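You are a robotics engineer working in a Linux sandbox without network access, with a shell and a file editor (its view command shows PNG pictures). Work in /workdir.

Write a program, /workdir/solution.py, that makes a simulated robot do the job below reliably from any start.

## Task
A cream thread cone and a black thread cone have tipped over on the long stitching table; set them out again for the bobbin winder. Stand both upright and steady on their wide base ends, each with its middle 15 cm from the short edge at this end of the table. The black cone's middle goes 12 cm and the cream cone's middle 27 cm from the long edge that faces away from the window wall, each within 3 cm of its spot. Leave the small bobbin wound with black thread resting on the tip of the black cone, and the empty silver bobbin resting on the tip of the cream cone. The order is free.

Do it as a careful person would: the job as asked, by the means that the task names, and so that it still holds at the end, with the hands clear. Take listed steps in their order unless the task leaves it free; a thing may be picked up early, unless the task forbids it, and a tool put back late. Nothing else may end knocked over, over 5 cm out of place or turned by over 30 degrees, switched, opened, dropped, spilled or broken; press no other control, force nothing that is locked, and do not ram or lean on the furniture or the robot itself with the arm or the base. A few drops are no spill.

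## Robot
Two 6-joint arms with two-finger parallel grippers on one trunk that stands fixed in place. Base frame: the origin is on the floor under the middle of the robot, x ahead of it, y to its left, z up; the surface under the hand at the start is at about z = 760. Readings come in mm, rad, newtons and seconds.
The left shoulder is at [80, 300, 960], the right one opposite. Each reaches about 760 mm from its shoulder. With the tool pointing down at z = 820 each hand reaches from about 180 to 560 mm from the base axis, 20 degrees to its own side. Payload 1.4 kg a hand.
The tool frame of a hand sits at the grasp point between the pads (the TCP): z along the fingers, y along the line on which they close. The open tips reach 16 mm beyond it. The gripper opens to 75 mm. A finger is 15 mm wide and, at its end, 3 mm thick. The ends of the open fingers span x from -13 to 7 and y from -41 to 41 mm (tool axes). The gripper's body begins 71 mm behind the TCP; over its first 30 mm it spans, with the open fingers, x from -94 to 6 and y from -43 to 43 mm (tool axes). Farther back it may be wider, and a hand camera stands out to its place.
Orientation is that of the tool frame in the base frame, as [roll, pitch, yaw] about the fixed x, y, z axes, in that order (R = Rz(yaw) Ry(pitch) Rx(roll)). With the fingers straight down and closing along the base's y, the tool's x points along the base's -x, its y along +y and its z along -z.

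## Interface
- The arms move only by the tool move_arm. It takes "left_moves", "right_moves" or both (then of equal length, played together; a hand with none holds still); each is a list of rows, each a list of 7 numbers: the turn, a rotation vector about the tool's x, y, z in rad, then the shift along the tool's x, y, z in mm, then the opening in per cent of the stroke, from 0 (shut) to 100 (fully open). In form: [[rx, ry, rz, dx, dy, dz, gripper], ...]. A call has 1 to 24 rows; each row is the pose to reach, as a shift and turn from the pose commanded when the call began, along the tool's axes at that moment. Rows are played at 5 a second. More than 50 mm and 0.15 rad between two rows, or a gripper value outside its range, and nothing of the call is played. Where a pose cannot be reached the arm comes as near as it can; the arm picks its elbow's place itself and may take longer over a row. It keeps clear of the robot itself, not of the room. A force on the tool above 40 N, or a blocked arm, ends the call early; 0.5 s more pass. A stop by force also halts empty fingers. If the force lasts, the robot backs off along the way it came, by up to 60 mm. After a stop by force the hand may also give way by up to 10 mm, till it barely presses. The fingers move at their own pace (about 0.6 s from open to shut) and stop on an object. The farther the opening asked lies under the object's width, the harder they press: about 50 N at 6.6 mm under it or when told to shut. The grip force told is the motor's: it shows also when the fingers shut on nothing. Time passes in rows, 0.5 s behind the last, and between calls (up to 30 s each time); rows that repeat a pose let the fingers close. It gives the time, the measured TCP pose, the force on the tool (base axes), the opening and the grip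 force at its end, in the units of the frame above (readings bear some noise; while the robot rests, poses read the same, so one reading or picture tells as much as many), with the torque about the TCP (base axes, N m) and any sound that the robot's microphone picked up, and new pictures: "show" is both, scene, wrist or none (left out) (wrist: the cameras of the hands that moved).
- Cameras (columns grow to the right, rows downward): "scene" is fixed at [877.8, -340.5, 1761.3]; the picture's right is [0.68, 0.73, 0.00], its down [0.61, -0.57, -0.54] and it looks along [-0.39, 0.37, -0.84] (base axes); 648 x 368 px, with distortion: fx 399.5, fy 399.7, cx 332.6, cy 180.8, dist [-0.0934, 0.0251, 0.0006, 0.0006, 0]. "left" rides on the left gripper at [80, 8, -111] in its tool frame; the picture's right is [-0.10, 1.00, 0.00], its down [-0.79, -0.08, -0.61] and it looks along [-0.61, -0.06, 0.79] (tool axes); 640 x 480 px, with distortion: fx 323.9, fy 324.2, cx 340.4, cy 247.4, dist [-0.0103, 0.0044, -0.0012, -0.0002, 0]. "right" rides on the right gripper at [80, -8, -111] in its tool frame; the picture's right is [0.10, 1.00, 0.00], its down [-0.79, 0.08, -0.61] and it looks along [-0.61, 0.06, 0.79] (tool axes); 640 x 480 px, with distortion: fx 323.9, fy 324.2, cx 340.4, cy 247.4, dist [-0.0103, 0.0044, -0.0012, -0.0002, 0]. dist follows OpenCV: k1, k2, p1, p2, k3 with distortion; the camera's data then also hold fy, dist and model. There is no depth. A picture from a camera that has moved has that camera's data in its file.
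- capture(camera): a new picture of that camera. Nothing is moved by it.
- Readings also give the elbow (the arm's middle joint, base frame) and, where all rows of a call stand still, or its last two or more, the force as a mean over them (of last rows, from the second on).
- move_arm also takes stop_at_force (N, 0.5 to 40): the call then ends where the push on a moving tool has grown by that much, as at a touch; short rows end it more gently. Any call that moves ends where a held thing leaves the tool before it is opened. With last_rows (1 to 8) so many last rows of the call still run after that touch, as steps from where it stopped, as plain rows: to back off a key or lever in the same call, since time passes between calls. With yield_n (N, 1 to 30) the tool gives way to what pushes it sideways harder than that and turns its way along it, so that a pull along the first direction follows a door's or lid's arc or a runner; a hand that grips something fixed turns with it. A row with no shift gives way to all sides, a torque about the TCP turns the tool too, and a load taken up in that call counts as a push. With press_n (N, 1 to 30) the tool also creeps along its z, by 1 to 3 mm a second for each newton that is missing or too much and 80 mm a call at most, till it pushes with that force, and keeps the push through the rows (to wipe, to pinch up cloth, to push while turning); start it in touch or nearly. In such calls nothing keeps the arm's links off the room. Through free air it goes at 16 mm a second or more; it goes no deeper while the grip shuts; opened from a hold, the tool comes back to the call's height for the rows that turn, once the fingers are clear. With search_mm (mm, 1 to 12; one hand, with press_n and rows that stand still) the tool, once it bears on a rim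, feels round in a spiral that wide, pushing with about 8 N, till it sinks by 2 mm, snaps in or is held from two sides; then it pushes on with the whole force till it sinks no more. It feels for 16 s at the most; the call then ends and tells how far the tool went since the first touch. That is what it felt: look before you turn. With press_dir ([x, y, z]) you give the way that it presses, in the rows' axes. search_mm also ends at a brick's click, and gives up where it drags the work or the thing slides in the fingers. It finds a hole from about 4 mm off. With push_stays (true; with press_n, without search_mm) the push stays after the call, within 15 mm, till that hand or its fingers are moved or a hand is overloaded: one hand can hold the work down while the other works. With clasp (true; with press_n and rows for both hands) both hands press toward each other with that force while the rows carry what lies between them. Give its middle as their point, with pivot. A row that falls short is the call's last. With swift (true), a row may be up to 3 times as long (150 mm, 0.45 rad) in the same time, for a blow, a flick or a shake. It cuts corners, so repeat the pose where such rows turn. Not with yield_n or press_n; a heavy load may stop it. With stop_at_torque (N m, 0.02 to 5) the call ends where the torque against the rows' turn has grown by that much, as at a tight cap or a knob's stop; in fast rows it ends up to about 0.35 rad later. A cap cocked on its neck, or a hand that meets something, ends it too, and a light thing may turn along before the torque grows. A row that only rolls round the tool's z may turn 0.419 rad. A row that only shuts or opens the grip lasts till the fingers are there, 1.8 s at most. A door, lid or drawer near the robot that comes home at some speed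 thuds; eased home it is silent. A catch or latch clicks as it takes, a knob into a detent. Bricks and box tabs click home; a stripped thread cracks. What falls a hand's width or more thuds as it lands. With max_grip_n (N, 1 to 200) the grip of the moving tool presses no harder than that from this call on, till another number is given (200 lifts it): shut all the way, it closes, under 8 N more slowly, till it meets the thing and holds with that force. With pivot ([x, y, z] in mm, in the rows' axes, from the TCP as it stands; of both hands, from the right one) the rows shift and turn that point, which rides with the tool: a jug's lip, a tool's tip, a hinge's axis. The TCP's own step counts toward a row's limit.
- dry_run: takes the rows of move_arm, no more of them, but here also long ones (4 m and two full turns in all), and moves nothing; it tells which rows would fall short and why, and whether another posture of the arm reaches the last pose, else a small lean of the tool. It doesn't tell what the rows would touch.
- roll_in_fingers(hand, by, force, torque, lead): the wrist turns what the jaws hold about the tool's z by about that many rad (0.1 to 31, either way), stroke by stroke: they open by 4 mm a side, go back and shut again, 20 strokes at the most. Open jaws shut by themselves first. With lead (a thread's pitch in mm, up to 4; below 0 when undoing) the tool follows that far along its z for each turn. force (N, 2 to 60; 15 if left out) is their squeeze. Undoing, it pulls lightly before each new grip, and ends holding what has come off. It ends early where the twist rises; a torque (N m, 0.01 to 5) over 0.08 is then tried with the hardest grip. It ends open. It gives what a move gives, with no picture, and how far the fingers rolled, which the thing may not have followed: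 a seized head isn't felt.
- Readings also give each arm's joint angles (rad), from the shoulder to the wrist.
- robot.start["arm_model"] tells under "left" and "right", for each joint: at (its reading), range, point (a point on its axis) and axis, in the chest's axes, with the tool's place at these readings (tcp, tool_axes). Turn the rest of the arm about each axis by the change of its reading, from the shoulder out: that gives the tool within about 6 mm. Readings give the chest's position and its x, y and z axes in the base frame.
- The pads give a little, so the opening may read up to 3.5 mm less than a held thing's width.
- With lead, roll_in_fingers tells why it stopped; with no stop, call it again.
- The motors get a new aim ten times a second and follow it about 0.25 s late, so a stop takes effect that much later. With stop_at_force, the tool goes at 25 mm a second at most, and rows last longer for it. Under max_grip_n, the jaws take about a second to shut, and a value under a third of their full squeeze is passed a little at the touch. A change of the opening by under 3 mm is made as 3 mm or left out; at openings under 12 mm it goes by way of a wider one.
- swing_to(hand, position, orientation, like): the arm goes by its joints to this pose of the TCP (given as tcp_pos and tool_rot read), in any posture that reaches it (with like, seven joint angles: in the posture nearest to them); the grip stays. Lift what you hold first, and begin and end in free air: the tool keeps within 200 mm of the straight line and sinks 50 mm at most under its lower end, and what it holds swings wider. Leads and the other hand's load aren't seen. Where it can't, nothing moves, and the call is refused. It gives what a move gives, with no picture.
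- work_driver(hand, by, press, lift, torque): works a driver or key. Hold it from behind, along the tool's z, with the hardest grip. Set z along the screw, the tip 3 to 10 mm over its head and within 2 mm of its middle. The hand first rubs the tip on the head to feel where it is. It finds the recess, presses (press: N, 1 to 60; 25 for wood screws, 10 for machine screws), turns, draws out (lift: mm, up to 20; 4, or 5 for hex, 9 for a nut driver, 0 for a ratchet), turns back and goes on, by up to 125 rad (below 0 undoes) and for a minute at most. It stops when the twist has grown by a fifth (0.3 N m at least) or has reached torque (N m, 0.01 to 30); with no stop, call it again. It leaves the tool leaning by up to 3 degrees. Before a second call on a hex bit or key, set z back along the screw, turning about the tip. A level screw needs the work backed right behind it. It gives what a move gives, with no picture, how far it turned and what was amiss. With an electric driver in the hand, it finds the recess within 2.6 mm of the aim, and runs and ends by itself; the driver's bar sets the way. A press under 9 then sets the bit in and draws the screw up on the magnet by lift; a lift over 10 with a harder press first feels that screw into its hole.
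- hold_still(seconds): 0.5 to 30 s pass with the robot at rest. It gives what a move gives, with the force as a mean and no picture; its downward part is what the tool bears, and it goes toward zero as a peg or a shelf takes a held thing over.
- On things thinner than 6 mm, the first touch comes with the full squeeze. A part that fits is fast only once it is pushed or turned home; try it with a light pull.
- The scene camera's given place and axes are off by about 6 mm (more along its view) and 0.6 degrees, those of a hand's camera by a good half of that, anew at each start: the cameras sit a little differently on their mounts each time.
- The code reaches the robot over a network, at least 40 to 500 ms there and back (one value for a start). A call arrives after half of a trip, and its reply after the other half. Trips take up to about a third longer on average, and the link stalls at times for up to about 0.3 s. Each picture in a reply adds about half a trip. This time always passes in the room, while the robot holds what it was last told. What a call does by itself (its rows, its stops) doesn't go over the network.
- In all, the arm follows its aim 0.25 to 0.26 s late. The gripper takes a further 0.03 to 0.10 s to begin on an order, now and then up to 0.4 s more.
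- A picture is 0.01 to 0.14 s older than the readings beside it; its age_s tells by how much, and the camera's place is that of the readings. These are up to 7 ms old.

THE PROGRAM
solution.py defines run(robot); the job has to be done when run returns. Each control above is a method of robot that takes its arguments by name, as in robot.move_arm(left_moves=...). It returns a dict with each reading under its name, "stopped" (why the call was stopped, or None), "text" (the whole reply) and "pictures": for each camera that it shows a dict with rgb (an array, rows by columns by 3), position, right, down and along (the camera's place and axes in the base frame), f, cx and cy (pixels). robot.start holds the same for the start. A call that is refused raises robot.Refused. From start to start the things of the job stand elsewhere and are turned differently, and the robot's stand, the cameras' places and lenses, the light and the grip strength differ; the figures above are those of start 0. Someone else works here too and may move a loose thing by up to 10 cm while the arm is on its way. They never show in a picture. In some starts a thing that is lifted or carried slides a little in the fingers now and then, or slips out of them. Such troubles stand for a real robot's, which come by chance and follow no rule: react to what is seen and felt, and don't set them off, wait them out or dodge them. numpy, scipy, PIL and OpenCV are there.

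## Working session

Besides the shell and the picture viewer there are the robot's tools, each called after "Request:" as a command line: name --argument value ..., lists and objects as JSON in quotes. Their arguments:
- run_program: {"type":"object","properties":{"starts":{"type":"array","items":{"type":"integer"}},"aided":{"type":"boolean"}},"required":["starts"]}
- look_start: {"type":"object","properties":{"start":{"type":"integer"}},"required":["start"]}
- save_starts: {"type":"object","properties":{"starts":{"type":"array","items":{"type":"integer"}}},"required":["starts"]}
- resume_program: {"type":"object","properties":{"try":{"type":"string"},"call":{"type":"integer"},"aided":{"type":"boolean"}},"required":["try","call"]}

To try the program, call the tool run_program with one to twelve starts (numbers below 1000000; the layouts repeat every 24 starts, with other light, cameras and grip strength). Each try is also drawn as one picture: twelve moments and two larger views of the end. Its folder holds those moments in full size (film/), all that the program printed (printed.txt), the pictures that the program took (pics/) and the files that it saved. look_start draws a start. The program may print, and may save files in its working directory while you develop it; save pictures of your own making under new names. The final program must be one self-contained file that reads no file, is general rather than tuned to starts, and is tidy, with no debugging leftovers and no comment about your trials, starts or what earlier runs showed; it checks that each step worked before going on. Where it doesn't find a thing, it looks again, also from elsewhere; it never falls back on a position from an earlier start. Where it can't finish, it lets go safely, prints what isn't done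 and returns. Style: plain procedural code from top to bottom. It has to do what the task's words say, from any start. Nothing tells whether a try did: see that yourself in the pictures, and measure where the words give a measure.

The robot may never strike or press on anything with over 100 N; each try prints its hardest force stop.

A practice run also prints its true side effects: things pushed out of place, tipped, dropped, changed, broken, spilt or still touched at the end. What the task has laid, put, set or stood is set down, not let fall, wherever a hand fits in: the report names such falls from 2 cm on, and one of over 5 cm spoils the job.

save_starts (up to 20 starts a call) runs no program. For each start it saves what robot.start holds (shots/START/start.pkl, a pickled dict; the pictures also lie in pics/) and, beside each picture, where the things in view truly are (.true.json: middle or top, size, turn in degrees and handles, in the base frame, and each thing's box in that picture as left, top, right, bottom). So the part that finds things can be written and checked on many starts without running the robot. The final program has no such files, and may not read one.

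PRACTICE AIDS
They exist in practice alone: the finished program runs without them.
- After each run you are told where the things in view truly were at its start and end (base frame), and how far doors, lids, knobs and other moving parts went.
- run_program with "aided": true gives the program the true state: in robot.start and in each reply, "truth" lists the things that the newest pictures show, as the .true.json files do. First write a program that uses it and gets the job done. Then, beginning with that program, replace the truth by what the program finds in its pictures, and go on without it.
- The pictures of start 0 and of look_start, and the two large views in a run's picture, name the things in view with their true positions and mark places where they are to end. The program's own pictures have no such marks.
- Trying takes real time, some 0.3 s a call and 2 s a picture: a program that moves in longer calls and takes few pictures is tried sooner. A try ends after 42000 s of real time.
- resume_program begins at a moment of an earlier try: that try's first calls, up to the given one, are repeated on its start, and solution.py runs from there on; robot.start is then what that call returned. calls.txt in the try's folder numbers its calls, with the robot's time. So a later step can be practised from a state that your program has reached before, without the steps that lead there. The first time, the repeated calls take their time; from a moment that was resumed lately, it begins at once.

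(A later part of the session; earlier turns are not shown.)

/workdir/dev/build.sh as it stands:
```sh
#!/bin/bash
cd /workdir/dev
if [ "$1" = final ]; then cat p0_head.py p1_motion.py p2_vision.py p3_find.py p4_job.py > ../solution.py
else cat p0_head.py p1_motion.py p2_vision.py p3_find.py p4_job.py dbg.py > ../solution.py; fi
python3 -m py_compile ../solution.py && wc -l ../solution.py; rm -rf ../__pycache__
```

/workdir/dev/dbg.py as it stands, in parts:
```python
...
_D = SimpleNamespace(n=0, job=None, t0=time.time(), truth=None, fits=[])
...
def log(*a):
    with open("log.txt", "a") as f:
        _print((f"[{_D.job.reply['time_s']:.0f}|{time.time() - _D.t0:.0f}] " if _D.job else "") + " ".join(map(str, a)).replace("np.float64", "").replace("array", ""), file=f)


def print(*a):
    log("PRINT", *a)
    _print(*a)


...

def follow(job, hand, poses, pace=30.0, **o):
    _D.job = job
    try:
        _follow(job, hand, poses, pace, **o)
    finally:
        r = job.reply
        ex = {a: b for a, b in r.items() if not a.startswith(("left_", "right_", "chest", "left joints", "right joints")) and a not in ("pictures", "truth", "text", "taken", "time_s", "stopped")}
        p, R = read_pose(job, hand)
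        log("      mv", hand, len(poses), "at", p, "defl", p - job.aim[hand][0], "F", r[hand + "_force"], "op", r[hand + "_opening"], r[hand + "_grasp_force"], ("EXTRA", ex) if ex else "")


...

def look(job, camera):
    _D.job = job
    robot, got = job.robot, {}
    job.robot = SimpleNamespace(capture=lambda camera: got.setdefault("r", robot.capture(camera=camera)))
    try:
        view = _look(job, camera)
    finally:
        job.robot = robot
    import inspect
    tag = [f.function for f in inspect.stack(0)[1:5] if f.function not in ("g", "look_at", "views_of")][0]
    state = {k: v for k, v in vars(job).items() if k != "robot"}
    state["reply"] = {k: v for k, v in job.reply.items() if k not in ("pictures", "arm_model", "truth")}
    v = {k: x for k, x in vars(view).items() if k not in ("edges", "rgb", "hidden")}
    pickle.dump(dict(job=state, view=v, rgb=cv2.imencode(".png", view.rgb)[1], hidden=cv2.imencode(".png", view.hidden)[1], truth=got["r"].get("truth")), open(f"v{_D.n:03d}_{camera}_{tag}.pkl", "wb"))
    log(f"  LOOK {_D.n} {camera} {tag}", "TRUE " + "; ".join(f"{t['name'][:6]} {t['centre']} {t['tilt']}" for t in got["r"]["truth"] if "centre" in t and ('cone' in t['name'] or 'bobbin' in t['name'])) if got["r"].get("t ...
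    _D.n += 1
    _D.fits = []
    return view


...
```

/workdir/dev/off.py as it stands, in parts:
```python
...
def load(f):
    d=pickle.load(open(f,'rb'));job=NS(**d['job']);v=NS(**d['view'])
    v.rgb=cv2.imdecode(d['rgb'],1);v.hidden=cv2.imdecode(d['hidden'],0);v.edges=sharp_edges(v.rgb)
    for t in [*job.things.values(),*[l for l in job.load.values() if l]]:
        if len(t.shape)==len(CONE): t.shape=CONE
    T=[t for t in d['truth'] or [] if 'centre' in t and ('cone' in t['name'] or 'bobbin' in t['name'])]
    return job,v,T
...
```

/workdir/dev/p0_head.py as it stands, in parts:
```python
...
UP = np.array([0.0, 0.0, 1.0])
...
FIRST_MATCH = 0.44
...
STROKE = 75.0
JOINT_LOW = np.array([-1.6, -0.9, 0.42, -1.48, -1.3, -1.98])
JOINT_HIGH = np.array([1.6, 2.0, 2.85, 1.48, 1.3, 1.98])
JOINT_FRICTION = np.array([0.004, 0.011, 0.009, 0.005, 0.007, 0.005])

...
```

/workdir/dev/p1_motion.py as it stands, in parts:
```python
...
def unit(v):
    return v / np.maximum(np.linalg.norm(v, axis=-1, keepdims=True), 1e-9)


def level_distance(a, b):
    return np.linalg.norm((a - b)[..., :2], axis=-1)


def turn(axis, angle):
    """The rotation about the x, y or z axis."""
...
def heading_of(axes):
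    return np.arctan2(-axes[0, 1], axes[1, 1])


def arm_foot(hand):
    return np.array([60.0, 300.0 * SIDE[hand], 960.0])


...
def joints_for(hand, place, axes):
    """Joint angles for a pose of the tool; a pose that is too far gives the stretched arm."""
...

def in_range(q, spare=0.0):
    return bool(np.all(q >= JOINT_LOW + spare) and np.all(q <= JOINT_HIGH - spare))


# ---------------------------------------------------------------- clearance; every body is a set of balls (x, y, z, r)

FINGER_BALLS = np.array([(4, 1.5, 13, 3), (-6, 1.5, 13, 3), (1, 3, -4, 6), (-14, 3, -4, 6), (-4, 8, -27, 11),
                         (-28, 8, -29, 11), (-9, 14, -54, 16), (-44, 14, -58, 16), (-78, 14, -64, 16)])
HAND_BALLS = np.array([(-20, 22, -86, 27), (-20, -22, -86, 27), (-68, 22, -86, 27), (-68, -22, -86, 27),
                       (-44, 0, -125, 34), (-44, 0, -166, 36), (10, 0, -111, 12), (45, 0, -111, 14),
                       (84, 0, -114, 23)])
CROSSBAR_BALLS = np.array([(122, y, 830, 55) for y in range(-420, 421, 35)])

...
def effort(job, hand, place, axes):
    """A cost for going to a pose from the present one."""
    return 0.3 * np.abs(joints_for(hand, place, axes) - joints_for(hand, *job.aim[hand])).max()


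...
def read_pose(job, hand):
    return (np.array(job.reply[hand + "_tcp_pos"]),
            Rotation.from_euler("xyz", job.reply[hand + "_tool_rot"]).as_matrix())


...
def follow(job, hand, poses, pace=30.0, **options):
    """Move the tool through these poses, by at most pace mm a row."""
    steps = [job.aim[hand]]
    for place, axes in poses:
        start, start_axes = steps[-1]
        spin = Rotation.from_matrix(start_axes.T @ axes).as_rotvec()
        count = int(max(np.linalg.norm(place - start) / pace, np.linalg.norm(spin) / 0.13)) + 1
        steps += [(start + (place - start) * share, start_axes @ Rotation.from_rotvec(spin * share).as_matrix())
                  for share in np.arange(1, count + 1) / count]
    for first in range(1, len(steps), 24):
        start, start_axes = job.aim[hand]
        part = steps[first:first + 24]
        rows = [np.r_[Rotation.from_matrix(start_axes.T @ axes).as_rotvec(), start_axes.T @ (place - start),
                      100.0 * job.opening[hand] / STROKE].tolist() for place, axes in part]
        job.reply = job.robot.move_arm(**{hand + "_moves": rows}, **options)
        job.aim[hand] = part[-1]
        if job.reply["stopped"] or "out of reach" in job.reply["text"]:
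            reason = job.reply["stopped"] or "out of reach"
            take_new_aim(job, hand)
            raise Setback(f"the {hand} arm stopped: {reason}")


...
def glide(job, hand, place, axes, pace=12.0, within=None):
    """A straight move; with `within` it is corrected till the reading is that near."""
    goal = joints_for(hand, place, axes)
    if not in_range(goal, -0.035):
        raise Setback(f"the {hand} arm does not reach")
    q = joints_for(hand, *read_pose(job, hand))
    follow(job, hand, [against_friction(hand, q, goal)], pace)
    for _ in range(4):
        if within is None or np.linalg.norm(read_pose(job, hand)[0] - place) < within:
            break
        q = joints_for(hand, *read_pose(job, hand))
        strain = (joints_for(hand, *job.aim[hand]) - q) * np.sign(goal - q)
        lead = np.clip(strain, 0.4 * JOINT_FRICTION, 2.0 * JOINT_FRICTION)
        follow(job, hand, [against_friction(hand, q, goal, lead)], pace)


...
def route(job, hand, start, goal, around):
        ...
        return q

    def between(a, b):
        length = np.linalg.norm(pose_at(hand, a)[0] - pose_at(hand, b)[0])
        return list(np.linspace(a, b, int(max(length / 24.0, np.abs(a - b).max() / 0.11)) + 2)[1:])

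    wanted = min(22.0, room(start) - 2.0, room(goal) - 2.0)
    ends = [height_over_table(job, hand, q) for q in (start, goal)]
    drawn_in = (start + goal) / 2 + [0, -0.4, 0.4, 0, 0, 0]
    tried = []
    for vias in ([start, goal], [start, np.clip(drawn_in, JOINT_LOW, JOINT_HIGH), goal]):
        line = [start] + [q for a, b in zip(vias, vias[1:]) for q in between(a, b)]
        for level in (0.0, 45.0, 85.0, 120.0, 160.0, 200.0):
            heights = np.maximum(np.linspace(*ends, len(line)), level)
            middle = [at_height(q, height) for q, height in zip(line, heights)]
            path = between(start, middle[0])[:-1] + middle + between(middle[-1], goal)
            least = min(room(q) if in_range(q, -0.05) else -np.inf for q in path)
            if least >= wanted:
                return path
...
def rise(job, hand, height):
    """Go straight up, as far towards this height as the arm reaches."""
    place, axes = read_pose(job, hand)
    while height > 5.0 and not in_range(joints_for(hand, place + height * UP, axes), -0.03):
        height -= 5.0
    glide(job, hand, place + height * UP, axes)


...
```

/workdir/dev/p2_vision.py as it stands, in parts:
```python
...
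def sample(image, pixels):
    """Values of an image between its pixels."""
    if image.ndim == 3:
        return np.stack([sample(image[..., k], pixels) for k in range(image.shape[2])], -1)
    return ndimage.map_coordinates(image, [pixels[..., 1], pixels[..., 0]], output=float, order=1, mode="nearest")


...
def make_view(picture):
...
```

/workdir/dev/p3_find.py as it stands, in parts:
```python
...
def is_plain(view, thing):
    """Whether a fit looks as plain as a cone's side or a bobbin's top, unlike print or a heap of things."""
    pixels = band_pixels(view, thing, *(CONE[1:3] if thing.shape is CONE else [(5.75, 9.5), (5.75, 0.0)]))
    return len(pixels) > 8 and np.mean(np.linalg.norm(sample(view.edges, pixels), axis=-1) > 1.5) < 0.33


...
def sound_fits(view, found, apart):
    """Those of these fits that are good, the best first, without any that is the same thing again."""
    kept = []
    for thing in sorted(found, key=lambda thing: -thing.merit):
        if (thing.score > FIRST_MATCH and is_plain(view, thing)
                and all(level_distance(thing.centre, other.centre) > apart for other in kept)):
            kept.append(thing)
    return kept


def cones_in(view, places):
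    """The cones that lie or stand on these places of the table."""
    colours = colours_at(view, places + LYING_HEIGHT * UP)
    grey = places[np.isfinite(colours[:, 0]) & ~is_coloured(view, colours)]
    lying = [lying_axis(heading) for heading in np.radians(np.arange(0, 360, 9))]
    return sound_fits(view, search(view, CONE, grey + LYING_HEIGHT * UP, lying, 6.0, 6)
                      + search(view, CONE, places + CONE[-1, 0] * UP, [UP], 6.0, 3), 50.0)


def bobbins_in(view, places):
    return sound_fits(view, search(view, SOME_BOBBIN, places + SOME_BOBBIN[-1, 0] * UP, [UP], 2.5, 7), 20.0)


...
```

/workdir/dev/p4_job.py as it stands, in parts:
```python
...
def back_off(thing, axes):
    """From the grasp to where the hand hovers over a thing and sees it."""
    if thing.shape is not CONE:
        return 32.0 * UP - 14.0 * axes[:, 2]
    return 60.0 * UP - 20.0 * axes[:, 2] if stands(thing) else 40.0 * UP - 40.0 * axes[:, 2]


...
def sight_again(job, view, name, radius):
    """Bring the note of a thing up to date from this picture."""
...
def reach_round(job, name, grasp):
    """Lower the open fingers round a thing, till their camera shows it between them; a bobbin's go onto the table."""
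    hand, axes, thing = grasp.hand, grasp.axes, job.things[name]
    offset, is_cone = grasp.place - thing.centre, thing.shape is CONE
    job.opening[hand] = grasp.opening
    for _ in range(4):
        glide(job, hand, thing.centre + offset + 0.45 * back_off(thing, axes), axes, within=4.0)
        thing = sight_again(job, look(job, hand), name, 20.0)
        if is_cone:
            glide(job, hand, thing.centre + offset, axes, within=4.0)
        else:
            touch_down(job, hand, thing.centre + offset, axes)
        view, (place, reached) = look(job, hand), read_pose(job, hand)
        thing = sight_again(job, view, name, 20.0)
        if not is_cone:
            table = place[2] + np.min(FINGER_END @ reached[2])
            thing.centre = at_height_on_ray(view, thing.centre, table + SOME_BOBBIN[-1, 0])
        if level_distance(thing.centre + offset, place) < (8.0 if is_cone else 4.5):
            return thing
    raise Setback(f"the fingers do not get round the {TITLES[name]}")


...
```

```bash
cd /workdir/dev; python3 - <<'E'
import re
def sub(f,a,b):
    s=open(f).read();assert s.count(a)==1,(f,a,s.count(a));open(f,'w').write(s.replace(a,b))
sub('p0_head.py','JOINT_FRICTION =','LOOSE_ELBOW = 0.8  # stretched beyond this, the arm sways\nJOINT_FRICTION =')
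sub('p1_motion.py','''def in_range(q, spare=0.0):
    return bool(np.all(q >= JOINT_LOW + spare) and np.all(q <= JOINT_HIGH - spare))
''','''def in_range(q, spare=0.0):
    return bool(np.all(q >= JOINT_LOW + spare) and np.all(q <= JOINT_HIGH - spare))


def drawn_in(hand, place, axes, elbow):
    """This place, or one a little nearer to the arm's foot where the elbow would be stretched beyond this angle."""
    inward = unit((arm_foot(hand) - place + axes @ [44.0, 0.0, 166.3]) * [1, 1, 0])
    for shift in np.arange(15.0):
        if joints_for(hand, place + shift * inward, axes)[2] >= elbow:
            break
    return place + shift * inward
''')
sub('p1_motion.py','''    """A cost for going to a pose from the present one."""
    return 0.3 * np.abs(joints_for(hand, place, axes) - joints_for(hand, *job.aim[hand])).max()
''','''    """A cost for going to a pose from the present one, and for stretching the arm."""
    q = joints_for(hand, place, axes)
    return 0.3 * np.abs(q - joints_for(hand, *job.aim[hand])).max() + 5.0 * max(LOOSE_ELBOW - q[2], 0.0)
''')
sub('p1_motion.py','''def follow(job, hand, poses''','''def eased(rows):
    """These rows and three more, so that the soft arm starts and stops gently."""
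    count = len(rows) + 3
    speeds = np.minimum(np.minimum(np.arange(count), np.arange(count)[::-1]) + 1, 4)
    at = np.cumsum(speeds) / speeds.sum() * len(rows)
    return np.column_stack([np.interp(at, np.arange(len(rows) + 1), np.r_[0.0, column]) for column in rows.T])


def follow(job, hand, poses''')
sub('p1_motion.py','''    for first in range(1, len(steps), 24):
        start, start_axes = job.aim[hand]
        part = steps[first:first + 24]
        rows = [np.r_[Rotation.from_matrix(start_axes.T @ axes).as_rotvec(), start_axes.T @ (place - start),
                      100.0 * job.opening[hand] / STROKE].tolist() for place, axes in part]
''','''    for part in np.array_split(np.array(steps[1:], object), (len(steps) + 19) // 21):
        start, start_axes = job.aim[hand]
        rows = np.array([np.r_[Rotation.from_matrix(start_axes.T @ axes).as_rotvec(), start_axes.T @ (place - start)]
                         for place, axes in part])
        rows = [[*row, 100.0 * job.opening[hand] / STROKE] for row in (eased(rows) if len(rows) > 2 else rows).tolist()]
''')
sub('p1_motion.py','''    for part in np.array_split(np.array(steps[1:], object), (len(steps) + 19) // 21):
        start, start_axes = job.aim[hand]
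''','''    for numbers in np.array_split(np.arange(1, len(steps)), (len(steps) + 19) // 21):
        (start, start_axes), part = job.aim[hand], [steps[number] for number in numbers]
''')
sub('p1_motion.py','''    goal = joints_for(hand, place, axes)
    if not in_range(goal, -0.035):''','''    place = drawn_in(hand, place, axes, JOINT_LOW[2] + 0.05)
    goal = joints_for(hand, place, axes)
    if not in_range(goal, -0.035):''')
sub('p1_motion.py','''    """Go straight up, as far towards this height as the arm reaches."""
    place, axes = read_pose(job, hand)
    while height > 5.0 and not in_range(joints_for(hand, place + height * UP, axes), -0.03):
        height -= 5.0
    glide(job, hand, place + height * UP, axes)
''','''    """Go up, as far towards this height as the arm reaches."""
    place, axes = read_pose(job, hand)
    elbow = min(joints_for(hand, place, axes)[2], LOOSE_ELBOW)
    for step in np.arange(height, 0.0, -5.0):
        above = drawn_in(hand, place + step * UP, axes, elbow)
        if in_range(joints_for(hand, above, axes), -0.03):
            break
    glide(job, hand, above, axes)
''')
sub('p1_motion.py','''    drawn_in = (start + goal) / 2 + [0, -0.4, 0.4, 0, 0, 0]''','''    folded = (start + goal) / 2 + [0, -0.4, 0.4, 0, 0, 0]''')
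sub('p1_motion.py','np.clip(drawn_in, JOINT_LOW','np.clip(folded, JOINT_LOW')
sub('p2_vision.py','''def look(job, camera):
    """A new picture, in which what the robot and the rail hide is marked."""
    view = make_view(job.robot.capture(camera=camera)["pictures"][camera])
''','''def steady_picture(job, camera):
    """A picture that is like the one before it; a hand may sway for a while without its readings showing it."""
    before = None
    for count in range(8):
        picture = job.robot.capture(camera=camera)["pictures"][camera]
        small = cv2.resize(np.asarray(picture["rgb"], np.float32).mean(2), (160, 120), interpolation=cv2.INTER_AREA)
        if camera == "scene" or count and np.percentile(np.abs(small - before), 99) < 12.0:
            break
        if count:
            job.reply = job.robot.hold_still(seconds=0.5)
        before = small
    return picture


def look(job, camera):
    """A new picture, in which what the robot and the rail hide is marked."""
    view = make_view(steady_picture(job, camera))
''')
sub('p3_find.py','''    return len(pixels) > 8 and np.mean(np.linalg.norm(sample(view.edges, pixels), axis=-1) > 1.5) < 0.33
''','''    return np.sum(np.linalg.norm(sample(view.edges, pixels), axis=-1) > 1.5) < max(len(pixels) / 3, 4)
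''')
sub('p3_find.py','''        if (thing.score > FIRST_MATCH and is_plain(view, thing)
                and all(level_distance(thing.centre, other.centre) > apart for other in kept)):
''','''        off_rays = [np.cross(thing.centre - other.centre, unit(other.centre - view.position)) for other in kept]
        if thing.score > FIRST_MATCH and is_plain(view, thing) and all(np.linalg.norm(v) > apart for v in off_rays):
''')
sub('p3_find.py','[UP], 6.0, 3), 50.0)','[UP], 6.0, 3), 38.0)')
sub('p3_find.py','[UP], 2.5, 7), 20.0)','[UP], 2.5, 7), 16.0)')
sub('p4_job.py','''    for _ in range(4):
        glide(job, hand, thing.centre + offset + 0.45 * back_off(thing, axes), axes, within=4.0)
        thing = sight_again(job, look(job, hand), name, 20.0)
        if is_cone:''','''    for count in range(5):
        glide(job, hand, thing.centre + offset + 0.45 * back_off(thing, axes), axes, within=4.0)
        if count == 0:
            thing = sight_again(job, look(job, hand), name, 20.0)
        if is_cone:''')
sub('p4_job.py','''        if level_distance(thing.centre + offset, place) < (8.0 if is_cone else 4.5):
            return thing
''','''        ahead, aside, _ = np.abs(turn("z", -heading_of(axes)) @ (thing.centre + offset - place))
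        if ahead < (12.0 if is_cone else 4.0 + 0.5 * count) and aside < (8.0 if is_cone else 6.0):
            return thing
''')
sub('dbg.py','''    job.robot = SimpleNamespace(capture=lambda camera: got.setdefault("r", robot.capture(camera=camera)))
''','''    smalls = []

    def capture(camera):
        got["r"] = robot.capture(camera=camera)
        smalls.append(cv2.resize(np.asarray(got["r"]["pictures"][camera]["rgb"], np.float32).mean(2), (160, 120), interpolation=cv2.INTER_AREA))
        return got["r"]
    job.robot = SimpleNamespace(capture=capture, hold_still=robot.hold_still)
''')
sub('dbg.py','''log(f"  LOOK {_D.n} {camera} {tag}", ''','''log(f"  LOOK {_D.n} {camera} {tag}", [int(np.percentile(np.abs(a - b), 99)) for a, b in zip(smalls, smalls[1:])], ''')
sub('dbg.py','''"op", r[hand + "_opening"]''','''"q2 %.2f" % joints_for(hand, p, R)[2], "op", r[hand + "_opening"]''')
E
cat > t39.py <<'E'
from off import *
rec=pickle.load(open(f'/workdir/runs/015_start105/rec.pkl','rb'));b=None
for tag,k,p,t in rec:
    s=cv2.resize(cv2.imdecode(p['rgb'],1).astype(np.float32).mean(2),(160,120),interpolation=cv2.INTER_AREA)
    if k: print(tag,k,np.percentile(np.abs(s-b),[50,95,99]))
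    b=s
print(eased(np.arange(1,4.)[:,None]).T,eased(np.arange(1,22.)[:,None]).T)
E
python3 t39.py
```

```text
a 1 [ 5.1 13.  14. ]
a 2 [ 5.2 13.  14. ]
a 3 [2.8 7.1 9. ]
a 4 [ 9.2 22.6 23.7]
b 1 [  4.5  82.6 137.1]
b 2 [ 4.9  9.2 14. ]
b 3 [1.  3.5 8. ]
b 4 [ 9.9 17.3 18.4]
c 1 [  8.   78.1 138.8]
c 2 [ 1.   4.9 16.2]
c 3 [ 8.1 14.  15.1]
c 4 [12.6 21.6 22.7]
d 1 [  8.9  58.3 119.4]
d 2 [  3.7  68.1 135.3]
d 3 [  5.3  57.4 120. ]
d 4 [0.9 2.6 3.5]
e 1 [  6.4  84.8 161.5]
e 2 [  4.   83.9 169.5]
e 3 [  6.7  68.8 172.5]
e 4 [ 4.3  9.3 10.3]
[[0.2 0.8 1.5 2.2 2.8 3. ]] [[ 0.2  0.8  1.5  2.5  3.5  4.5  5.5  6.5  7.5  8.5  9.5 10.5 11.5 12.5 13.5 14.5 15.5 16.5 17.5 18.5 19.5 20.2 20.8 21. ]]
```

```bash
cd /workdir/dev; python3 - <<'E'
def sub(f,a,b):
    s=open(f).read();assert s.count(a)==1,(f,a,s.count(a));open(f,'w').write(s.replace(a,b))
sub('p2_vision.py','''        if camera == "scene" or count and np.percentile(np.abs(small - before), 99) < 12.0:''','''        if camera == "scene" or count and np.percentile(np.abs(small / small.mean() - before), 99) < 0.25:''')
sub('p2_vision.py','''        before = small
''','''        before = small / small.mean()
''')
sub('dbg.py','int(np.percentile(np.abs(a - b), 99))','int(100 * np.percentile(np.abs(a / a.mean() - b / b.mean()), 99))')
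E
sed -i 's/np.abs(s-b)/100*np.abs(s\/s.mean()-b\/b.mean())/' t39.py; python3 t39.py | head -20 | tr '\n' ';'; ./build.sh; cat > /workdir/dev/lg.sh <<'E'
#!/bin/bash
# lg.sh run [from-regex] : condensed log
f=$(ls -d /workdir/runs/*$1)/log.txt
if [ -n "$MV" ]; then cat $f; else grep -v "  mv " $f; fi | sed -E 's/TRUE.*//; s/, .mounts.*//' | awk -v p="${2:-.}" '$0~p{f=1} f' | cut -c1-${W:-190}
E
chmod +x lg.sh
```

```text
a 1 [0.8 2.3 3. ];a 2 [0.7 2.1 3.1];a 3 [0.8 3.1 5.7];a 4 [0.9 2.9 4.9];b 1 [  4.5  64.2 106. ];b 2 [ 0.7  3.5 10.6];b 3 [0.7 2.5 5.9];b 4 [0.7 2.1 2.9];c 1 [  5.   64.1 114.9];c 2 [ 0.8  4.  13.2];c 3 [0.7 2.3 3.8];c 4 [0.8 2.3 3. ];d 1 [ 3.4 43.7 89.8];d 2 [ 4.6 48.7 97.1];d 3 [ 3.7 41.4 86.6];d 4 [0.6 1.7 2.3];e 1 [  8.4  77.7 146.1];e 2 [  8.5  69.2 139.2];e 3 [  5.8  53.3 132.5];e 4 [0.6 1.9 2.6];1565 ../solution.py
```

Request:
run_program --starts '[98,105]' --aided true

```text
start 98: the program ran to its end; ended at 476 s after 335 calls; force stops 0; side effects: none; picture: runs/016_start98/film.png
truly, at the start (base frame, mm): thread cone middle [633.0, -50.0, 787.0], turned -90.0 degrees; thread cone middle [634.0, 65.0, 787.0], turned -90.0 degrees; empty bobbin middle [290.0, -307.0, 766.0], turned -96.0 degrees; bobbin middle [330.0, -45.0, 765.0], turned -3.0 degrees; thread cone middle [657.0, -290.0, 822.0], turned 29.0 degrees; thread cone middle [737.0, -290.0, 822.0], turned 12.0 degrees
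truly, at the end (base frame, mm): thread cone middle [401.0, -124.0, 822.0], turned -155.0 degrees; thread cone middle [398.0, 21.0, 822.0], turned -15.0 degrees; empty bobbin middle [398.0, -125.0, 891.0], turned -23.0 degrees; bobbin middle [397.0, 22.0, 890.0], turned 16.0 degrees; thread cone middle [657.0, -290.0, 822.0], turned 29.0 degrees
Setback: the right arm stopped: stopped in row 10 (right hand): the held thing left the tool; the commanded pose is now the measured one.
Setback: the cream cone stands 23 mm off its spot.
Setback: the right arm stopped: stopped in row 6 (right hand): the held thing left the tool; the commanded pose is now the measured one.
Setback: the right arm stopped: stopped in row 6 (right hand): the held thing left the tool; the commanded pose is now the measured one.

start 105: the program ran to its end; ended at 298 s after 184 calls; force stops 0; side effects: none; picture: runs/016_start105/film.png
truly, at the start (base frame, mm): thread cone middle [621.0, -9.0, 786.0], turned 124.0 degrees; thread cone middle [634.0, 67.0, 786.0], turned -90.0 degrees; empty bobbin middle [682.0, -76.0, 766.0], turned -52.0 degrees; bobbin middle [531.0, -12.0, 765.0], turned -51.0 degrees
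truly, at the end (base frame, mm): thread cone middle [397.0, -127.0, 822.0], turned -50.0 degrees; thread cone middle [405.0, 30.0, 822.0], turned -14.0 degrees; empty bobbin middle [682.0, -76.0, 766.0], turned -52.0 degrees; bobbin middle [404.0, 32.0, 890.0], turned -75.0 degrees
Setback: the black cone is somewhere else at each look.
Setback: there is no room to take the empty bobbin.
Setback: there is no room to take the empty bobbin.
Setback: there is no room to take the empty bobbin.
Setback: there is no room to take the empty bobbin.
Setback: there is no room to take the empty bobbin.
Setback: there is no room to take the empty bobbin.
Setback: there is no room to take the empty bobbin.
Setback: there is no room to take the empty bobbin.
Not done: the empty bobbin is not in its place.
```

```bash
cd /workdir/dev; ./lg.sh 016_start98 | grep -v -E "cones_in|bobbins_in|touch_down"
```

```text
[6|21]   LOOK 0 scene find_table [] 
[6|21] table_in -> (([250.9, 137.4, 760. ]), (0.2656242788722085))
[10|36]   LOOK 1 right survey [8] 
[10|40] take_in -> (['cream', 'wound'], 'clutter', 0
[18|63]   LOOK 2 right survey [3] 
[18|66] take_in -> (['cream'], 'clutter', 8
[24|88]   LOOK 3 right survey [2] 
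[24|91] take_in -> (['cream', 'black'], 'clutter', 12
[24|91] attend_to === black
[24|91] pick_up === wound ['aside']
[24|92] plan_grasp -> wound ['aside'] right cost -2.37 [353.9 -21.4 774.1] head 12 lean 15 op 48.0 room 42
[33|118]   LOOK 4 right hover_over [2] 
[33|121] take_in -> (['wound'], 'clutter', 19
[33|122] plan_grasp -> wound ['aside'] right cost -2.45 [336.5 -17.1 770.9] head 12 lean 15 op 48.0 room 32
[39|144]   LOOK 5 right hover_over [2] 
[39|145] sight -> (0.74 [333.3 -23.2 760.3] ax [ -6  -5 100]) moved [-5.1 -6.5  0.3]
[39|145] plan_grasp -> wound ['aside'] right cost -2.53 [331.4 -23.6 771.2] head 12 lean 15 op 48.0 room 28
[42|156]   LOOK 6 right reach_round [2] 
[42|156] sight -> (0.72 [332.9 -24.8 761.5] ax [ -6  -6 100]) moved [-0.4 -1.6  1.2]
[46|168]   LOOK 7 right reach_round [2] 
[46|168] sight -> (0.71 [331.7 -25.4 760.7] ax [ -6  -6 100]) moved [-1.2 -0.6 -0.8]
[53|191]   LOOK 8 right reach_round [2] 
[53|191] sight -> (0.71 [331.3 -24.3 762.3] ax [ -6  -6 100]) moved [ 6.4  3.1 -5.3]
[53|191] reach_round -> (0.00 [ 1.4  1.3 11.3] ax [-19  -4 -98])
[58|204] name_by_feel -> ('wound', 22.6, 'wound')
[60|218]   LOOK 9 right check_load [3] 
[60|218] check_load -> ('(0.00 [-0.6 -0.3 14.9] ax [-19  -5 -98])', [(0.72)])
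[60|218] put_aside === right
[65|244]   LOOK 10 right check_load [6] 
[65|244] check_load -> ('(0.00 [-0.6 -0.1 17.2] ax [-19  -3 -98])', [(0.73)])
[65|244] carry -> aside [ 453.2 -291.8  780.9] head 4 lean 16
[69|261] let_go === right
[73|275] pick_up === black ['spot']
[73|275] plan_grasp -> black ['spot'] left cost -3.39 [650.6  70.  809. ] head 6 lean 45 op 75.0 room 36
[82|303]   LOOK 11 left hover_over [18] 
[82|306] take_in -> (['black'], 'clutter', 2
[82|306] plan_grasp -> black ['spot'] left cost -3.62 [621.9  49.1 806. ] head 2 lean 45 op 75.0 room 23
[87|322]   LOOK 12 left hover_over [2] 
[87|322] sight -> None [(0.05), (0.26), (0.09)]
[87|322] sight -> (0.60 [634.5  49.4 801.7] ax [-99  -4 -12]) moved [-1.3 -0.1 -3. ]
[87|322] plan_grasp -> black ['spot'] left cost -3.65 [620.6  48.9 803. ] head 2 lean 45 op 75.0 room 22
[90|334]   LOOK 13 left reach_round [2] 
[90|334] sight -> (0.60 [634.5  55.2 800.1] ax [-99  -4 -12]) moved [-0.   5.8 -1.5]
[93|343]   LOOK 14 left reach_round [4] 
[93|343] sight -> (0.64 [634.2  57.5 799.3] ax [-99  -5 -13]) moved [-0.2  2.2 -0.8]
[93|343] reach_round -> (0.00 [-7.9  2.2 12.4] ax [ 79  -1 -61])
[99|366]   LOOK 15 left check_load [2] 
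[99|366] check_load -> ('(0.00 [-9.5 -2.3 12.5] ax [ 79  -3 -61])', [(0.75)])
[108|402]   LOOK 16 left check_load [7] 
[108|402] check_load -> ('(0.00 [-11.   -2.6  15. ] ax [ 76   0 -65])', [(0.82)])
[108|402] carry -> spot [401.1  23.1 837.6] head 60 lean 53
[112|417]   LOOK 17 scene align_with_scene [] 
[112|418] align_with_scene -> (False, 'shift', ([0., 0., 0.]), 'corner', ([250.9, 137.4, 760. ]), {'black': ([-3.1,  0.2])})
[112|418] let_go === left
[117|434] check_cone === black left
[117|437]   LOOK 18 left check_cone [3] 
[117|437] sight -> (0.81 [394.5  16.2 829.5] ax [ -1   4 100]) moved [-3.4 -2.1  5.3]
[117|437] check_spot === black 17.0
[123|451]   LOOK 19 scene align_with_scene [] 
[123|451] align_with_scene -> (True, 'shift', ([-2.9,  4.9,  0. ]), 'corner', ([248. , 142.3, 760. ]), {'black': ([-4.1, -6.8])})
[123|451] attend_to === cream
[123|451] pick_up === cream ['spot']
[123|452] plan_grasp -> cream ['spot'] right cost -3.38 [645.6 -41.3 798.2] head -0 lean 45 op 75.0 room 36
[129|469]   LOOK 20 right hover_over [3] 
[129|469] sight -> None [0.0]
[129|471] take_in -> (['cream'], 'clutter', 23
[129|471] plan_grasp -> cream ['spot'] right cost -3.68 [619.  -34.5 808.9] head -0 lean 45 op 75.0 room 41
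[136|494]   LOOK 21 right hover_over [34, 6] 
[136|494] sight -> (0.66 [632.8 -38.1 805. ] ax [-99   1 -15]) moved [-0.  -3.5 -3. ]
[136|494] plan_grasp -> cream ['spot'] right cost -3.73 [619.  -38.  805.9] head -0 lean 45 op 75.0 room 41
[139|506]   LOOK 22 right reach_round [2] 
[139|506] sight -> (0.62 [631.5 -40.3 803. ] ax [-99   1 -17]) moved [-1.3 -2.2 -2. ]
[141|516]   LOOK 23 right reach_round [9] 
[141|516] sight -> (0.65 [629.5 -41.6 801.7] ax [-98   0 -17]) moved [-2.  -1.3 -1.4]
[141|516] reach_round -> (0.00 [-3.9 -1.3 12.3] ax [ 82   0 -57])
[148|542]   LOOK 24 right check_load [4] 
[148|542] check_load -> ('(0.00 [-8.8 -1.  11.2] ax [ 82   0 -57])', [(0.71)])
[157|576] PRINT Setback: the right arm stopped: stopped in row 10 (right hand): the held thing left the tool; the commanded pose is now the measured one.
[157|576] recover === 
[159|584] attend_to === cream
[159|584] hunt === cream
[164|603]   LOOK 25 right hunt [12] 
[164|603] sight -> (0.66 [411.7  39.4 833.9] ax [-8 -6 99]) moved [17.2 23.2  4.4]
[164|607] take_in -> (['cream', 'wound'], 'clutter', 0
[164|607] pick_up === cream ['spot', 'aside']
[164|607] plan_grasp -> cream ['spot', 'aside'] right cost -0.83 [ 483.6 -115.3  858.4] head 48 lean 15 op 75.0 room 41
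[172|628]   LOOK 26 right hover_over [7] 
[172|628] sight -> (0.74 [405.   25.6 836.8] ax [ -7  -4 100]) moved [10.6  9.4  7.4]
[172|630] take_in -> (['cream'], 'clutter', 0
[172|630] plan_grasp -> cream ['spot', 'aside'] right cost -0.77 [ 478.8 -125.9  858.7] head 48 lean 15 op 75.0 room 41
[179|650]   LOOK 27 right hover_over [9] 
[179|650] sight -> (0.56 [ 487.7 -114.5  829.1] ax [ -8  -3 100]) moved [ 7.8 11.1 -9.6]
[179|650] plan_grasp -> cream ['spot', 'aside'] right cost -0.93 [ 486.  -115.2  849. ] head 48 lean 15 op 75.0 room 41
[183|661]   LOOK 28 right reach_round [4] 
[183|662] sight -> (0.55 [ 483.4 -114.6  827.1] ax [ -9  -4 100]) moved [-4.3 -0.1 -2. ]
[186|673]   LOOK 29 right reach_round [4] 
[186|674] sight -> (0.57 [ 480.6 -115.3  826.1] ax [ -9  -3 100]) moved [-2.8 -0.7 -1. ]
[186|674] reach_round -> (0.00 [ 4.1  0.5 19.4] ax [-18   5 -98])
[192|699]   LOOK 30 right check_load [2] 
[192|699] check_load -> ('(0.00 [ 3.9 -0.2 19.5] ax [-18   5 -98])', [(0.7)])
[196|718]   LOOK 31 right check_load [2] 
[196|718] check_load -> ('(0.00 [ 3.9 -0.8 19. ] ax [-18   4 -98])', [(0.74)])
[196|718] carry -> spot [ 399.5 -127.7  842.4] head -0 lean 11
[201|737]   LOOK 32 scene align_with_scene [] 
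[201|737] align_with_scene -> (False, 'shift', ([-2.9,  4.9,  0. ]), 'corner', ([248. , 142.3, 760. ]), {'cream': ([-2.8, -1.7])})
[201|737] let_go === right
[207|754] check_cone === cream right
[207|757]   LOOK 33 right check_cone [8] 
[207|757] sight -> (0.64 [ 397.3 -128.4  828.5] ax [ -9  -3 100]) moved [0.9 0.4 0.3]
[207|757] check_spot === cream 17.0
[211|770]   LOOK 34 scene align_with_scene [] 
[211|770] align_with_scene -> (True, 'shift', ([ 6.3, 23.5,  0. ]), 'corner', ([257.2, 161. , 760. ]), {'cream': ([-11.2, -20.1])})
[211|770] PRINT Setback: the cream cone stands 23 mm off its spot.
[211|770] recover === 
[211|770] attend_to === cream
[211|770] pick_up === cream ['spot', 'aside']
[211|770] plan_grasp -> cream ['spot', 'aside'] right cost -0.73 [ 395.5 -129.   848.4] head -24 lean 15 op 75.0 room 41
[216|787]   LOOK 35 right hover_over [9] 
[216|787] sight -> None [(0.09), (0.34), (0.32)]
[216|791] take_in -> (['cream', 'wound'], 'clutter', 1
[216|791] plan_grasp -> cream ['spot', 'aside'] right cost -0.96 [ 392.5 -127.4  849. ] head -24 lean 15 op 75.0 room 41
[223|813]   LOOK 36 right hover_over [7] 
[223|813] sight -> None [(0.05), (0.18)]
[223|813] sight -> (0.61 [ 398.7 -128.4  830.6] ax [-12  -2  99]) moved [ 4.3 -1.5  1.5]
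[223|813] plan_grasp -> cream ['spot', 'aside'] right cost -0.91 [ 396.3 -128.7  850.4] head -24 lean 15 op 75.0 room 41
[226|825]   LOOK 37 right reach_round [4] 
[226|825] sight -> (0.65 [ 394.8 -129.1  827.1] ax [-10  -3 100]) moved [-3.8 -0.7 -3.5]
[229|836]   LOOK 38 right reach_round [11] 
[229|836] sight -> (0.63 [ 391.8 -130.5  825.9] ax [ -9  -2 100]) moved [-3.1 -1.4 -1.2]
[229|836] reach_round -> (0.00 [ 4.   0.5 18.8] ax [-18  -7 -98])
[235|856]   LOOK 39 right check_load [3] 
[235|856] check_load -> ('(0.00 [ 4.  -0.4 19.3] ax [-18  -7 -98])', [(0.69)])
[238|869]   LOOK 40 right check_load [11] 
[238|869] check_load -> ('(0.00 [ 4.6  0.  19.4] ax [-19  -7 -98])', [(0.76)])
[238|869] carry -> spot [ 408.8 -106.7  842.2] head 0 lean 11
[243|886]   LOOK 41 scene align_with_scene [] 
[243|886] align_with_scene -> (False, 'shift', ([ 6.3, 23.5,  0. ]), 'corner', ([257.2, 161. , 760. ]), {'cream': ([-1.2, -0.3])})
[243|886] let_go === right
[249|902] check_cone === cream right
[249|904]   LOOK 42 right check_cone [11] 
[249|905] sight -> (0.59 [ 406.  -109.5  827.5] ax [ -9  -3 100]) moved [-0.6 -0.6  0.5]
[249|905] check_spot === cream 17.0
[254|916]   LOOK 43 scene align_with_scene [] 
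[254|916] align_with_scene -> (True, 'shift', ([ 4.3, 25.1,  0. ]), 'corner', ([255.2, 162.5, 760. ]), {'cream': ([-0.4, -2.8])})
[254|916] attend_to === wound
[254|916] pick_up === wound ['tip', 'aside']
[254|917] plan_grasp -> wound ['tip', 'aside'] right cost -2.15 [ 465.  -282.4  771.3] head 12 lean 15 op 48.0 room 18
[258|929]   LOOK 44 right hover_over [2] 
[258|929] sight -> None [0.0]
[258|929] sight -> (0.39 [ 414.5 -123.3  818.8] ax [-12  -6  99]) moved [  8.5 -13.8  -8.7]
[258|929] take_in -> (['wound'], 'clutter', 8
[258|930] plan_grasp -> wound ['tip', 'aside'] right cost -2.13 [ 471.2 -290.5  772.4] head 12 lean 15 op 48.0 room 12
[263|943]   LOOK 45 right hover_over [7] 
[263|943] sight -> (0.75 [ 464.8 -289.9  760.2] ax [-10   0 100]) moved [-8.3  0.3 -1.4]
[263|944] plan_grasp -> wound ['tip', 'aside'] right cost -1.93 [ 461.5 -289.2  770.7] head -12 lean 23 op 48.0 room 18
[266|954]   LOOK 46 right hover_over [4] 
[266|954] sight -> (0.71 [ 467.6 -290.5  765.5] ax [ -9   1 100]) moved [ 2.8 -0.6  5.3]
[266|954] plan_grasp -> wound ['tip', 'aside'] right cost -2.02 [ 464.5 -289.1  776. ] head -24 lean 23 op 48.0 room 22
[269|965]   LOOK 47 right reach_round [2] 
[269|965] sight -> (0.71 [ 465.1 -291.5  765. ] ax [ -9   2 100]) moved [-2.5 -1.  -0.5]
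[273|979]   LOOK 48 right reach_round [6] 
[273|979] sight -> (0.66 [ 464.4 -292.5  763.7] ax [ -9   1 100]) moved [-0.7 -1.1 -1.3]
[280|1002]   LOOK 49 right reach_round [3] 
[280|1002] sight -> (0.63 [ 465.7 -293.9  764.4] ax [-15   2  99]) moved [ 9.6 -4.4 -5.8]
[280|1002] reach_round -> (0.00 [-0.9 -0.2 12.7] ax [-25  -4 -97])
[284|1017] name_by_feel -> ('wound', 22.6, 'wound')
[286|1034]   LOOK 50 right check_load [5] 
[286|1034] check_load -> ('(0.00 [-3.1  0.1 16.1] ax [-31  -2 -95])', [(0.67)])
[294|1076]   LOOK 51 right check_load [3] 
[294|1076] check_load -> ('(0.00 [-3.4  0.4 17.1] ax [-24  -2 -97])', [(0.67)])
[294|1076] carry -> tip [386.2  19.  912.1] head 0 lean 18
[294|1081]   LOOK 52 right check_load [3] 
[294|1082] check_load -> ('(0.00 [-3.6  0.4 17.5] ax [-23  -2 -97])', [(0.66)])
[294|1082] sight -> (0.63 [400.9  45.6 832.7] ax [-10  -7  99]) moved [ 6.4 29.4  3.2]
[294|1082] place_over_tip -> (False, ([ -1.1,  21. , -33. ]))
[299|1103]   LOOK 53 right check_load [3] 
[299|1103] check_load -> ('(0.00 [-3.2  0.5 17.6] ax [-24  -2 -97])', [(0.69)])
[299|1104] sight -> (0.66 [398.1  45.9 831.7] ax [-10  -7  99]) moved [-2.7  0.2 -1. ]
[299|1104] place_over_tip -> (False, ([ -4. ,   0.4, -12.6]))
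[306|1146]   LOOK 54 right check_load [3] 
[306|1147] check_load -> ('(0.00 [-5.1  0.4 19.5] ax [-21  -2 -98])', [(0.66)])
[306|1147] sight -> (0.65 [396.6  44.2 831.5] ax [-11  -7  99]) moved [-1.5 -1.6 -0.2]
[306|1147] place_over_tip -> (True, ([8.2, 0.6, 0. ]))
[312|1179]   LOOK 55 right check_load [16] 
[312|1179] check_load -> ('(0.00 [-3.8  0.  17.1] ax [-28  -2 -96])', [(0.66)])
[312|1179] sight -> (0.69 [398.1  43.2 830.6] ax [-11  -7  99]) moved [ 1.5 -1.1 -0.9]
[312|1179] place_over_tip -> (True, ([ 0.3, -1.1,  0. ]))
[312|1179] let_go === right
[317|1195] check_bobbin === wound right
[317|1198]   LOOK 56 right check_bobbin [3] 
[317|1198] sight -> (0.55 [400.   46.1 831.8] ax [-10  -7  99]) moved [1.9 2.9 1.1]
[317|1199] bobbin_on_tip -> (0.60 [394.3  42.7 897. ] ax [-10  -7  99]) off [ 1.3  1.3 -2.5]
[317|1199] attend_to === empty
[317|1199] hunt === empty
[323|1217]   LOOK 57 right hunt [4] 
[323|1217] sight -> None [0.0]
[323|1217] sight -> None [0.0, 0.0]
[323|1218] take_in -> ([], 'clutter', 20
[326|1232]   LOOK 58 right hunt [2] 
[326|1232] sight -> (0.49 [415.8  32.  828.4] ax [ -8  -4 100]) moved [ 15.8 -14.1  -3.4]
[326|1232] sight -> (0.37 [ 414.2 -111.7  826.2] ax [ -8  -3 100]) moved [ 8.2 -2.2 -1.3]
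[326|1233] take_in -> ([], 'clutter', 15
[332|1252]   LOOK 59 right hunt [6] 
[332|1252] sight -> None [(0.35), (0.34), (0.12)]
[332|1253] sight -> (0.53 [ 407.3 -111.1  841. ] ax [-10  -5  99]) moved [ 1.2 -1.5 13.5]
[332|1253] take_in -> ([], 'clutter', 1
[336|1271]   LOOK 60 right hunt [2] 
[336|1271] sight -> (0.37 [424.5  23.7 828.9] ax [-12  -5  99]) moved [ 24.5 -22.4  -2.8]
[336|1271] sight -> (0.48 [ 415.1 -128.4  837.2] ax [ -9   1 100]) moved [  9.  -18.8   9.7]
[336|1272] take_in -> (['empty'], 'clutter', 0
[336|1272] pick_up === empty ['tip', 'aside']
[336|1272] plan_grasp -> empty ['tip', 'aside'] right cost -1.67 [ 298.8 -305.4  788.4] head -48 lean 23 op 48.0 room 22
[342|1293]   LOOK 61 right hover_over [8] 
[342|1293] sight -> None [0.0]
[342|1293] sight -> None [0.0, (0.07)]
[342|1293] take_in -> (['empty'], 'clutter', 0
[342|1294] plan_grasp -> empty ['tip', 'aside'] right cost -1.76 [ 296.5 -292.3  790.9] head -48 lean 15 op 48.0 room 16
[348|1316]   LOOK 62 right hover_over [3] 
[348|1316] sight -> (0.70 [ 295.3 -306.2  776.2] ax [ -9   1 100]) moved [ -2.5 -12.6  -3.8]
[348|1316] plan_grasp -> empty ['tip', 'aside'] right cost -1.83 [ 293.6 -303.3  786.7] head -60 lean 23 op 48.0 room 29
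[351|1330]   LOOK 63 right hover_over [17] 
[351|1330] sight -> (0.58 [ 295.3 -303.6  777.6] ax [ -8   0 100]) moved [0.  2.6 1.4]
[351|1330] plan_grasp -> empty ['tip', 'aside'] right cost -1.84 [ 293.7 -300.7  788.1] head -60 lean 23 op 48.0 room 31
[355|1347]   LOOK 64 right reach_round [3] 
[355|1347] sight -> (0.52 [ 293.7 -305.   775.6] ax [ -8   1 100]) moved [-1.6 -1.4 -2. ]
[359|1364]   LOOK 65 right reach_round [12] 
[359|1364] sight -> (0.43 [ 293.3 -307.9  771.2] ax [-10   3  99]) moved [-0.4 -2.8 -4.4]
[365|1384]   LOOK 66 right reach_round [4] 
[365|1385] sight -> (0.50 [ 294.1 -309.9  769.7] ax [-10   4  99]) moved [ 0.6 -1.8 -1.3]
[365|1385] reach_round -> (0.00 [ 0.5  0.7 12.1] ax [-31  -7 -95])
[369|1398] name_by_feel -> ('empty', 25.7, 'empty')
[373|1409] PRINT Setback: the right arm stopped: stopped in row 6 (right hand): the held thing left the tool; the commanded pose is now the measured one.
[373|1409] recover === 
[375|1418] attend_to === empty
[375|1418] hunt === empty
[378|1431]   LOOK 67 right hunt [3] 
[378|1431] sight -> None [0.0]
[378|1432] sight -> (0.49 [ 412.5 -128.8  843.1] ax [-11   0  99]) moved [  6.4 -19.3  15.6]
[378|1432] take_in -> (['empty'], 'clutter', 0
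[378|1432] pick_up === empty ['tip', 'aside']
[378|1433] plan_grasp -> empty ['tip', 'aside'] right cost -1.47 [ 301.3 -302.9  791.3] head -60 lean 23 op 48.0 room 28
[383|1446]   LOOK 68 right hover_over [3] 
[383|1446] sight -> None [0.0]
[383|1446] sight -> None [0.0, 0.0]
[383|1446] take_in -> (['empty'], 'clutter', 9
[383|1446] plan_grasp -> empty ['tip', 'aside'] right cost -1.48 [ 301.3 -302.5  786.9] head -60 lean 23 op 48.0 room 29
[388|1462]   LOOK 69 right hover_over [3] 
[388|1462] sight -> (0.54 [ 296.5 -303.1  776.1] ax [ -7   1 100]) moved [-6.5  2.4 -0.3]
[388|1462] plan_grasp -> empty ['tip', 'aside'] right cost -1.60 [ 294.8 -300.1  786.6] head -60 lean 23 op 48.0 room 32
[391|1474]   LOOK 70 right reach_round [4] 
[391|1474] sight -> (0.51 [ 295.1 -303.6  774.4] ax [ -8   1 100]) moved [-1.4 -0.5 -1.7]
[395|1489]   LOOK 71 right reach_round [9] 
[395|1489] sight -> (0.45 [ 294.4 -307.3  770.6] ax [-10   3  99]) moved [-0.8 -3.7 -3.8]
[401|1509]   LOOK 72 right reach_round [16] 
[401|1509] sight -> (0.46 [ 294.5 -309.   769.8] ax [-11   3  99]) moved [ 0.3 -2.  -1. ]
[401|1509] reach_round -> (0.00 [-0.7 -0.2 12.6] ax [-31  -7 -95])
[406|1523] name_by_feel -> ('empty', 25.4, 'empty')
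[408|1534]   LOOK 73 right check_load [3] 
[408|1534] check_load -> ('(0.00 [ 0.8 -0.1 11.7] ax [-34  -7 -94])', [(0.6)])
[412|1547] PRINT Setback: the right arm stopped: stopped in row 6 (right hand): the held thing left the tool; the commanded pose is now the measured one.
[412|1547] recover === 
[412|1547] attend_to === empty
[412|1547] hunt === empty
[415|1559]   LOOK 74 right hunt [5] 
[415|1559] sight -> None [0.0]
[415|1559] sight -> (0.63 [ 411.7 -116.1  849.7] ax [-10  -4  99]) moved [ 5.7 -6.6 22.2]
[415|1559] take_in -> (['empty'], 'clutter', 0
[415|1559] pick_up === empty ['tip', 'aside']
[415|1560] plan_grasp -> empty ['tip', 'aside'] right cost -2.07 [ 333.1 -290.3  795.6] head -12 lean 15 op 48.0 room 19
[419|1572]   LOOK 75 right hover_over [5] 
[419|1572] sight -> None [0.0]
[419|1572] sight -> None [(0.05), (0.33), (0.32)]
[419|1573] take_in -> (['empty'], 'clutter', 0
[419|1573] plan_grasp -> empty ['tip', 'aside'] right cost -1.98 [ 331.  -295.1  793.5] head -12 lean 15 op 48.0 room 14
[425|1592]   LOOK 76 right hover_over [3] 
[425|1592] sight -> (0.81 [ 330.4 -306.2  775.9] ax [ -6   1 100]) moved [ -2.5 -10.7  -6.7]
[425|1592] plan_grasp -> empty ['tip', 'aside'] right cost -1.65 [ 328.1 -302.2  785.9] head -60 lean 30 op 48.0 room 20
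[431|1612]   LOOK 77 right hover_over [9] 
[431|1612] sight -> (0.54 [ 332.  -299.6  775.9] ax [ -8   1 100]) moved [ 1.6  6.7 -0. ]
[431|1612] plan_grasp -> empty ['tip', 'aside'] right cost -1.99 [ 330.9 -296.4  786.4] head -72 lean 23 op 48.0 room 23
[433|1621]   LOOK 78 right reach_round [3] 
[433|1621] sight -> (0.56 [ 331.6 -303.1  772.9] ax [ -9   2 100]) moved [-0.4 -3.5 -3. ]
[437|1635]   LOOK 79 right reach_round [9] 
[437|1635] sight -> (0.53 [ 330.6 -305.9  769.7] ax [-10   4  99]) moved [-1.  -2.8 -3.1]
[437|1635] reach_round -> (0.00 [-1.5 -1.1 12.9] ax [-33  -9 -94])
[442|1648] name_by_feel -> ('empty', 25.0, 'empty')
[444|1660]   LOOK 80 right check_load [4] 
[444|1660] check_load -> ('(0.00 [-1.  -0.  11.6] ax [-35  -8 -93])', [(0.58)])
[448|1679]   LOOK 81 right check_load [3] 
[448|1679] check_load -> ('(0.00 [-0.3 -0.2 13.5] ax [-36  -8 -93])', [(0.72)])
[448|1679] carry -> tip [ 394.8 -111.   906. ] head 0 lean 21
[448|1684]   LOOK 82 right check_load [3] 
[448|1684] check_load -> ('(0.00 [-0.4 -0.1 13.6] ax [-36  -8 -93])', [(0.72)])
[448|1685] sight -> (0.58 [ 405.1 -106.4  831.4] ax [-10  -5  99]) moved [-0.9  3.2  3.9]
[448|1685] place_over_tip -> (False, ([ -1. ,   2.9, -28.9]))
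[451|1695]   LOOK 83 right check_load [3] 
[451|1695] check_load -> ('(0.00 [-0.6 -0.3 13.6] ax [-36  -8 -93])', [(0.69)])
[451|1695] sight -> (0.66 [ 403.9 -107.   830.9] ax [-10  -4  99]) moved [-1.2 -0.6 -0.6]
[451|1695] place_over_tip -> (False, ([ -0.1,   0.4, -11.7]))
[456|1714]   LOOK 84 right check_load [6] 
[456|1714] check_load -> ('(0.00 [-1.2 -0.2 14.2] ax [-34  -7 -94])', [(0.71)])
[456|1714] sight -> (0.64 [ 403.9 -107.6  831.2] ax [-12  -4  99]) moved [-0.  -0.5  0.3]
[456|1714] place_over_tip -> (True, ([2.5, 0.2, 0. ]))
[456|1714] let_go === right
[461|1730] check_bobbin === empty right
[461|1733]   LOOK 85 right check_bobbin [7] 
[461|1733] sight -> (0.50 [ 406.7 -106.4  833.6] ax [-12  -4  99]) moved [2.9 1.1 2.4]
[461|1734] bobbin_on_tip -> (0.70 [ 399.  -109.4  897.8] ax [-9 -6 99]) off [ 0.3 -0.1 -3.6]
[461|1734] review === 
[461|1734] check_bobbin === wound
[466|1746]   LOOK 86 right check_bobbin [14] 
[466|1746] sight -> (0.61 [398.2  46.5 831.5] ax [-10  -8  99]) moved [-1.7  0.4 -0.2]
[466|1746] bobbin_on_tip -> (0.59 [392.7  43.1 897. ] ax [-9 -8 99]) off [ 1.1  1.9 -2.3]
[466|1746] check_bobbin === empty
[470|1758]   LOOK 87 right check_bobbin [2] 
[470|1758] sight -> (0.50 [ 407.8 -109.9  832.6] ax [-11  -5  99]) moved [ 1.  -3.5 -1. ]
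[470|1758] bobbin_on_tip -> (0.67 [ 399.9 -112.7  897.5] ax [-11  -4  99]) off [-0.3  0.6 -2.9]
[470|1758] check_spot === black 24.0
[475|1771]   LOOK 88 scene align_with_scene [] 
[475|1771] align_with_scene -> (True, 'shift', ([ 2.4, 36.3,  0. ]), 'corner', ([253.3, 173.7, 760. ]), {'black': ([-5.7, -8. ])})
[475|1771] check_spot === cream 24.0
[475|1774]   LOOK 89 scene align_with_scene [] 
[475|1774] align_with_scene -> (True, 'shift', ([ 6. , 24.1,  0. ]), 'corner', ([256.9, 161.5, 760. ]), {'cream': ([-0.3, -2.1])})
[475|1774] END {'black', 'cream', 'empty', 'wound'} {'black': 1, 'cream': 3, 'wound': 1, 'empty': 3}
```

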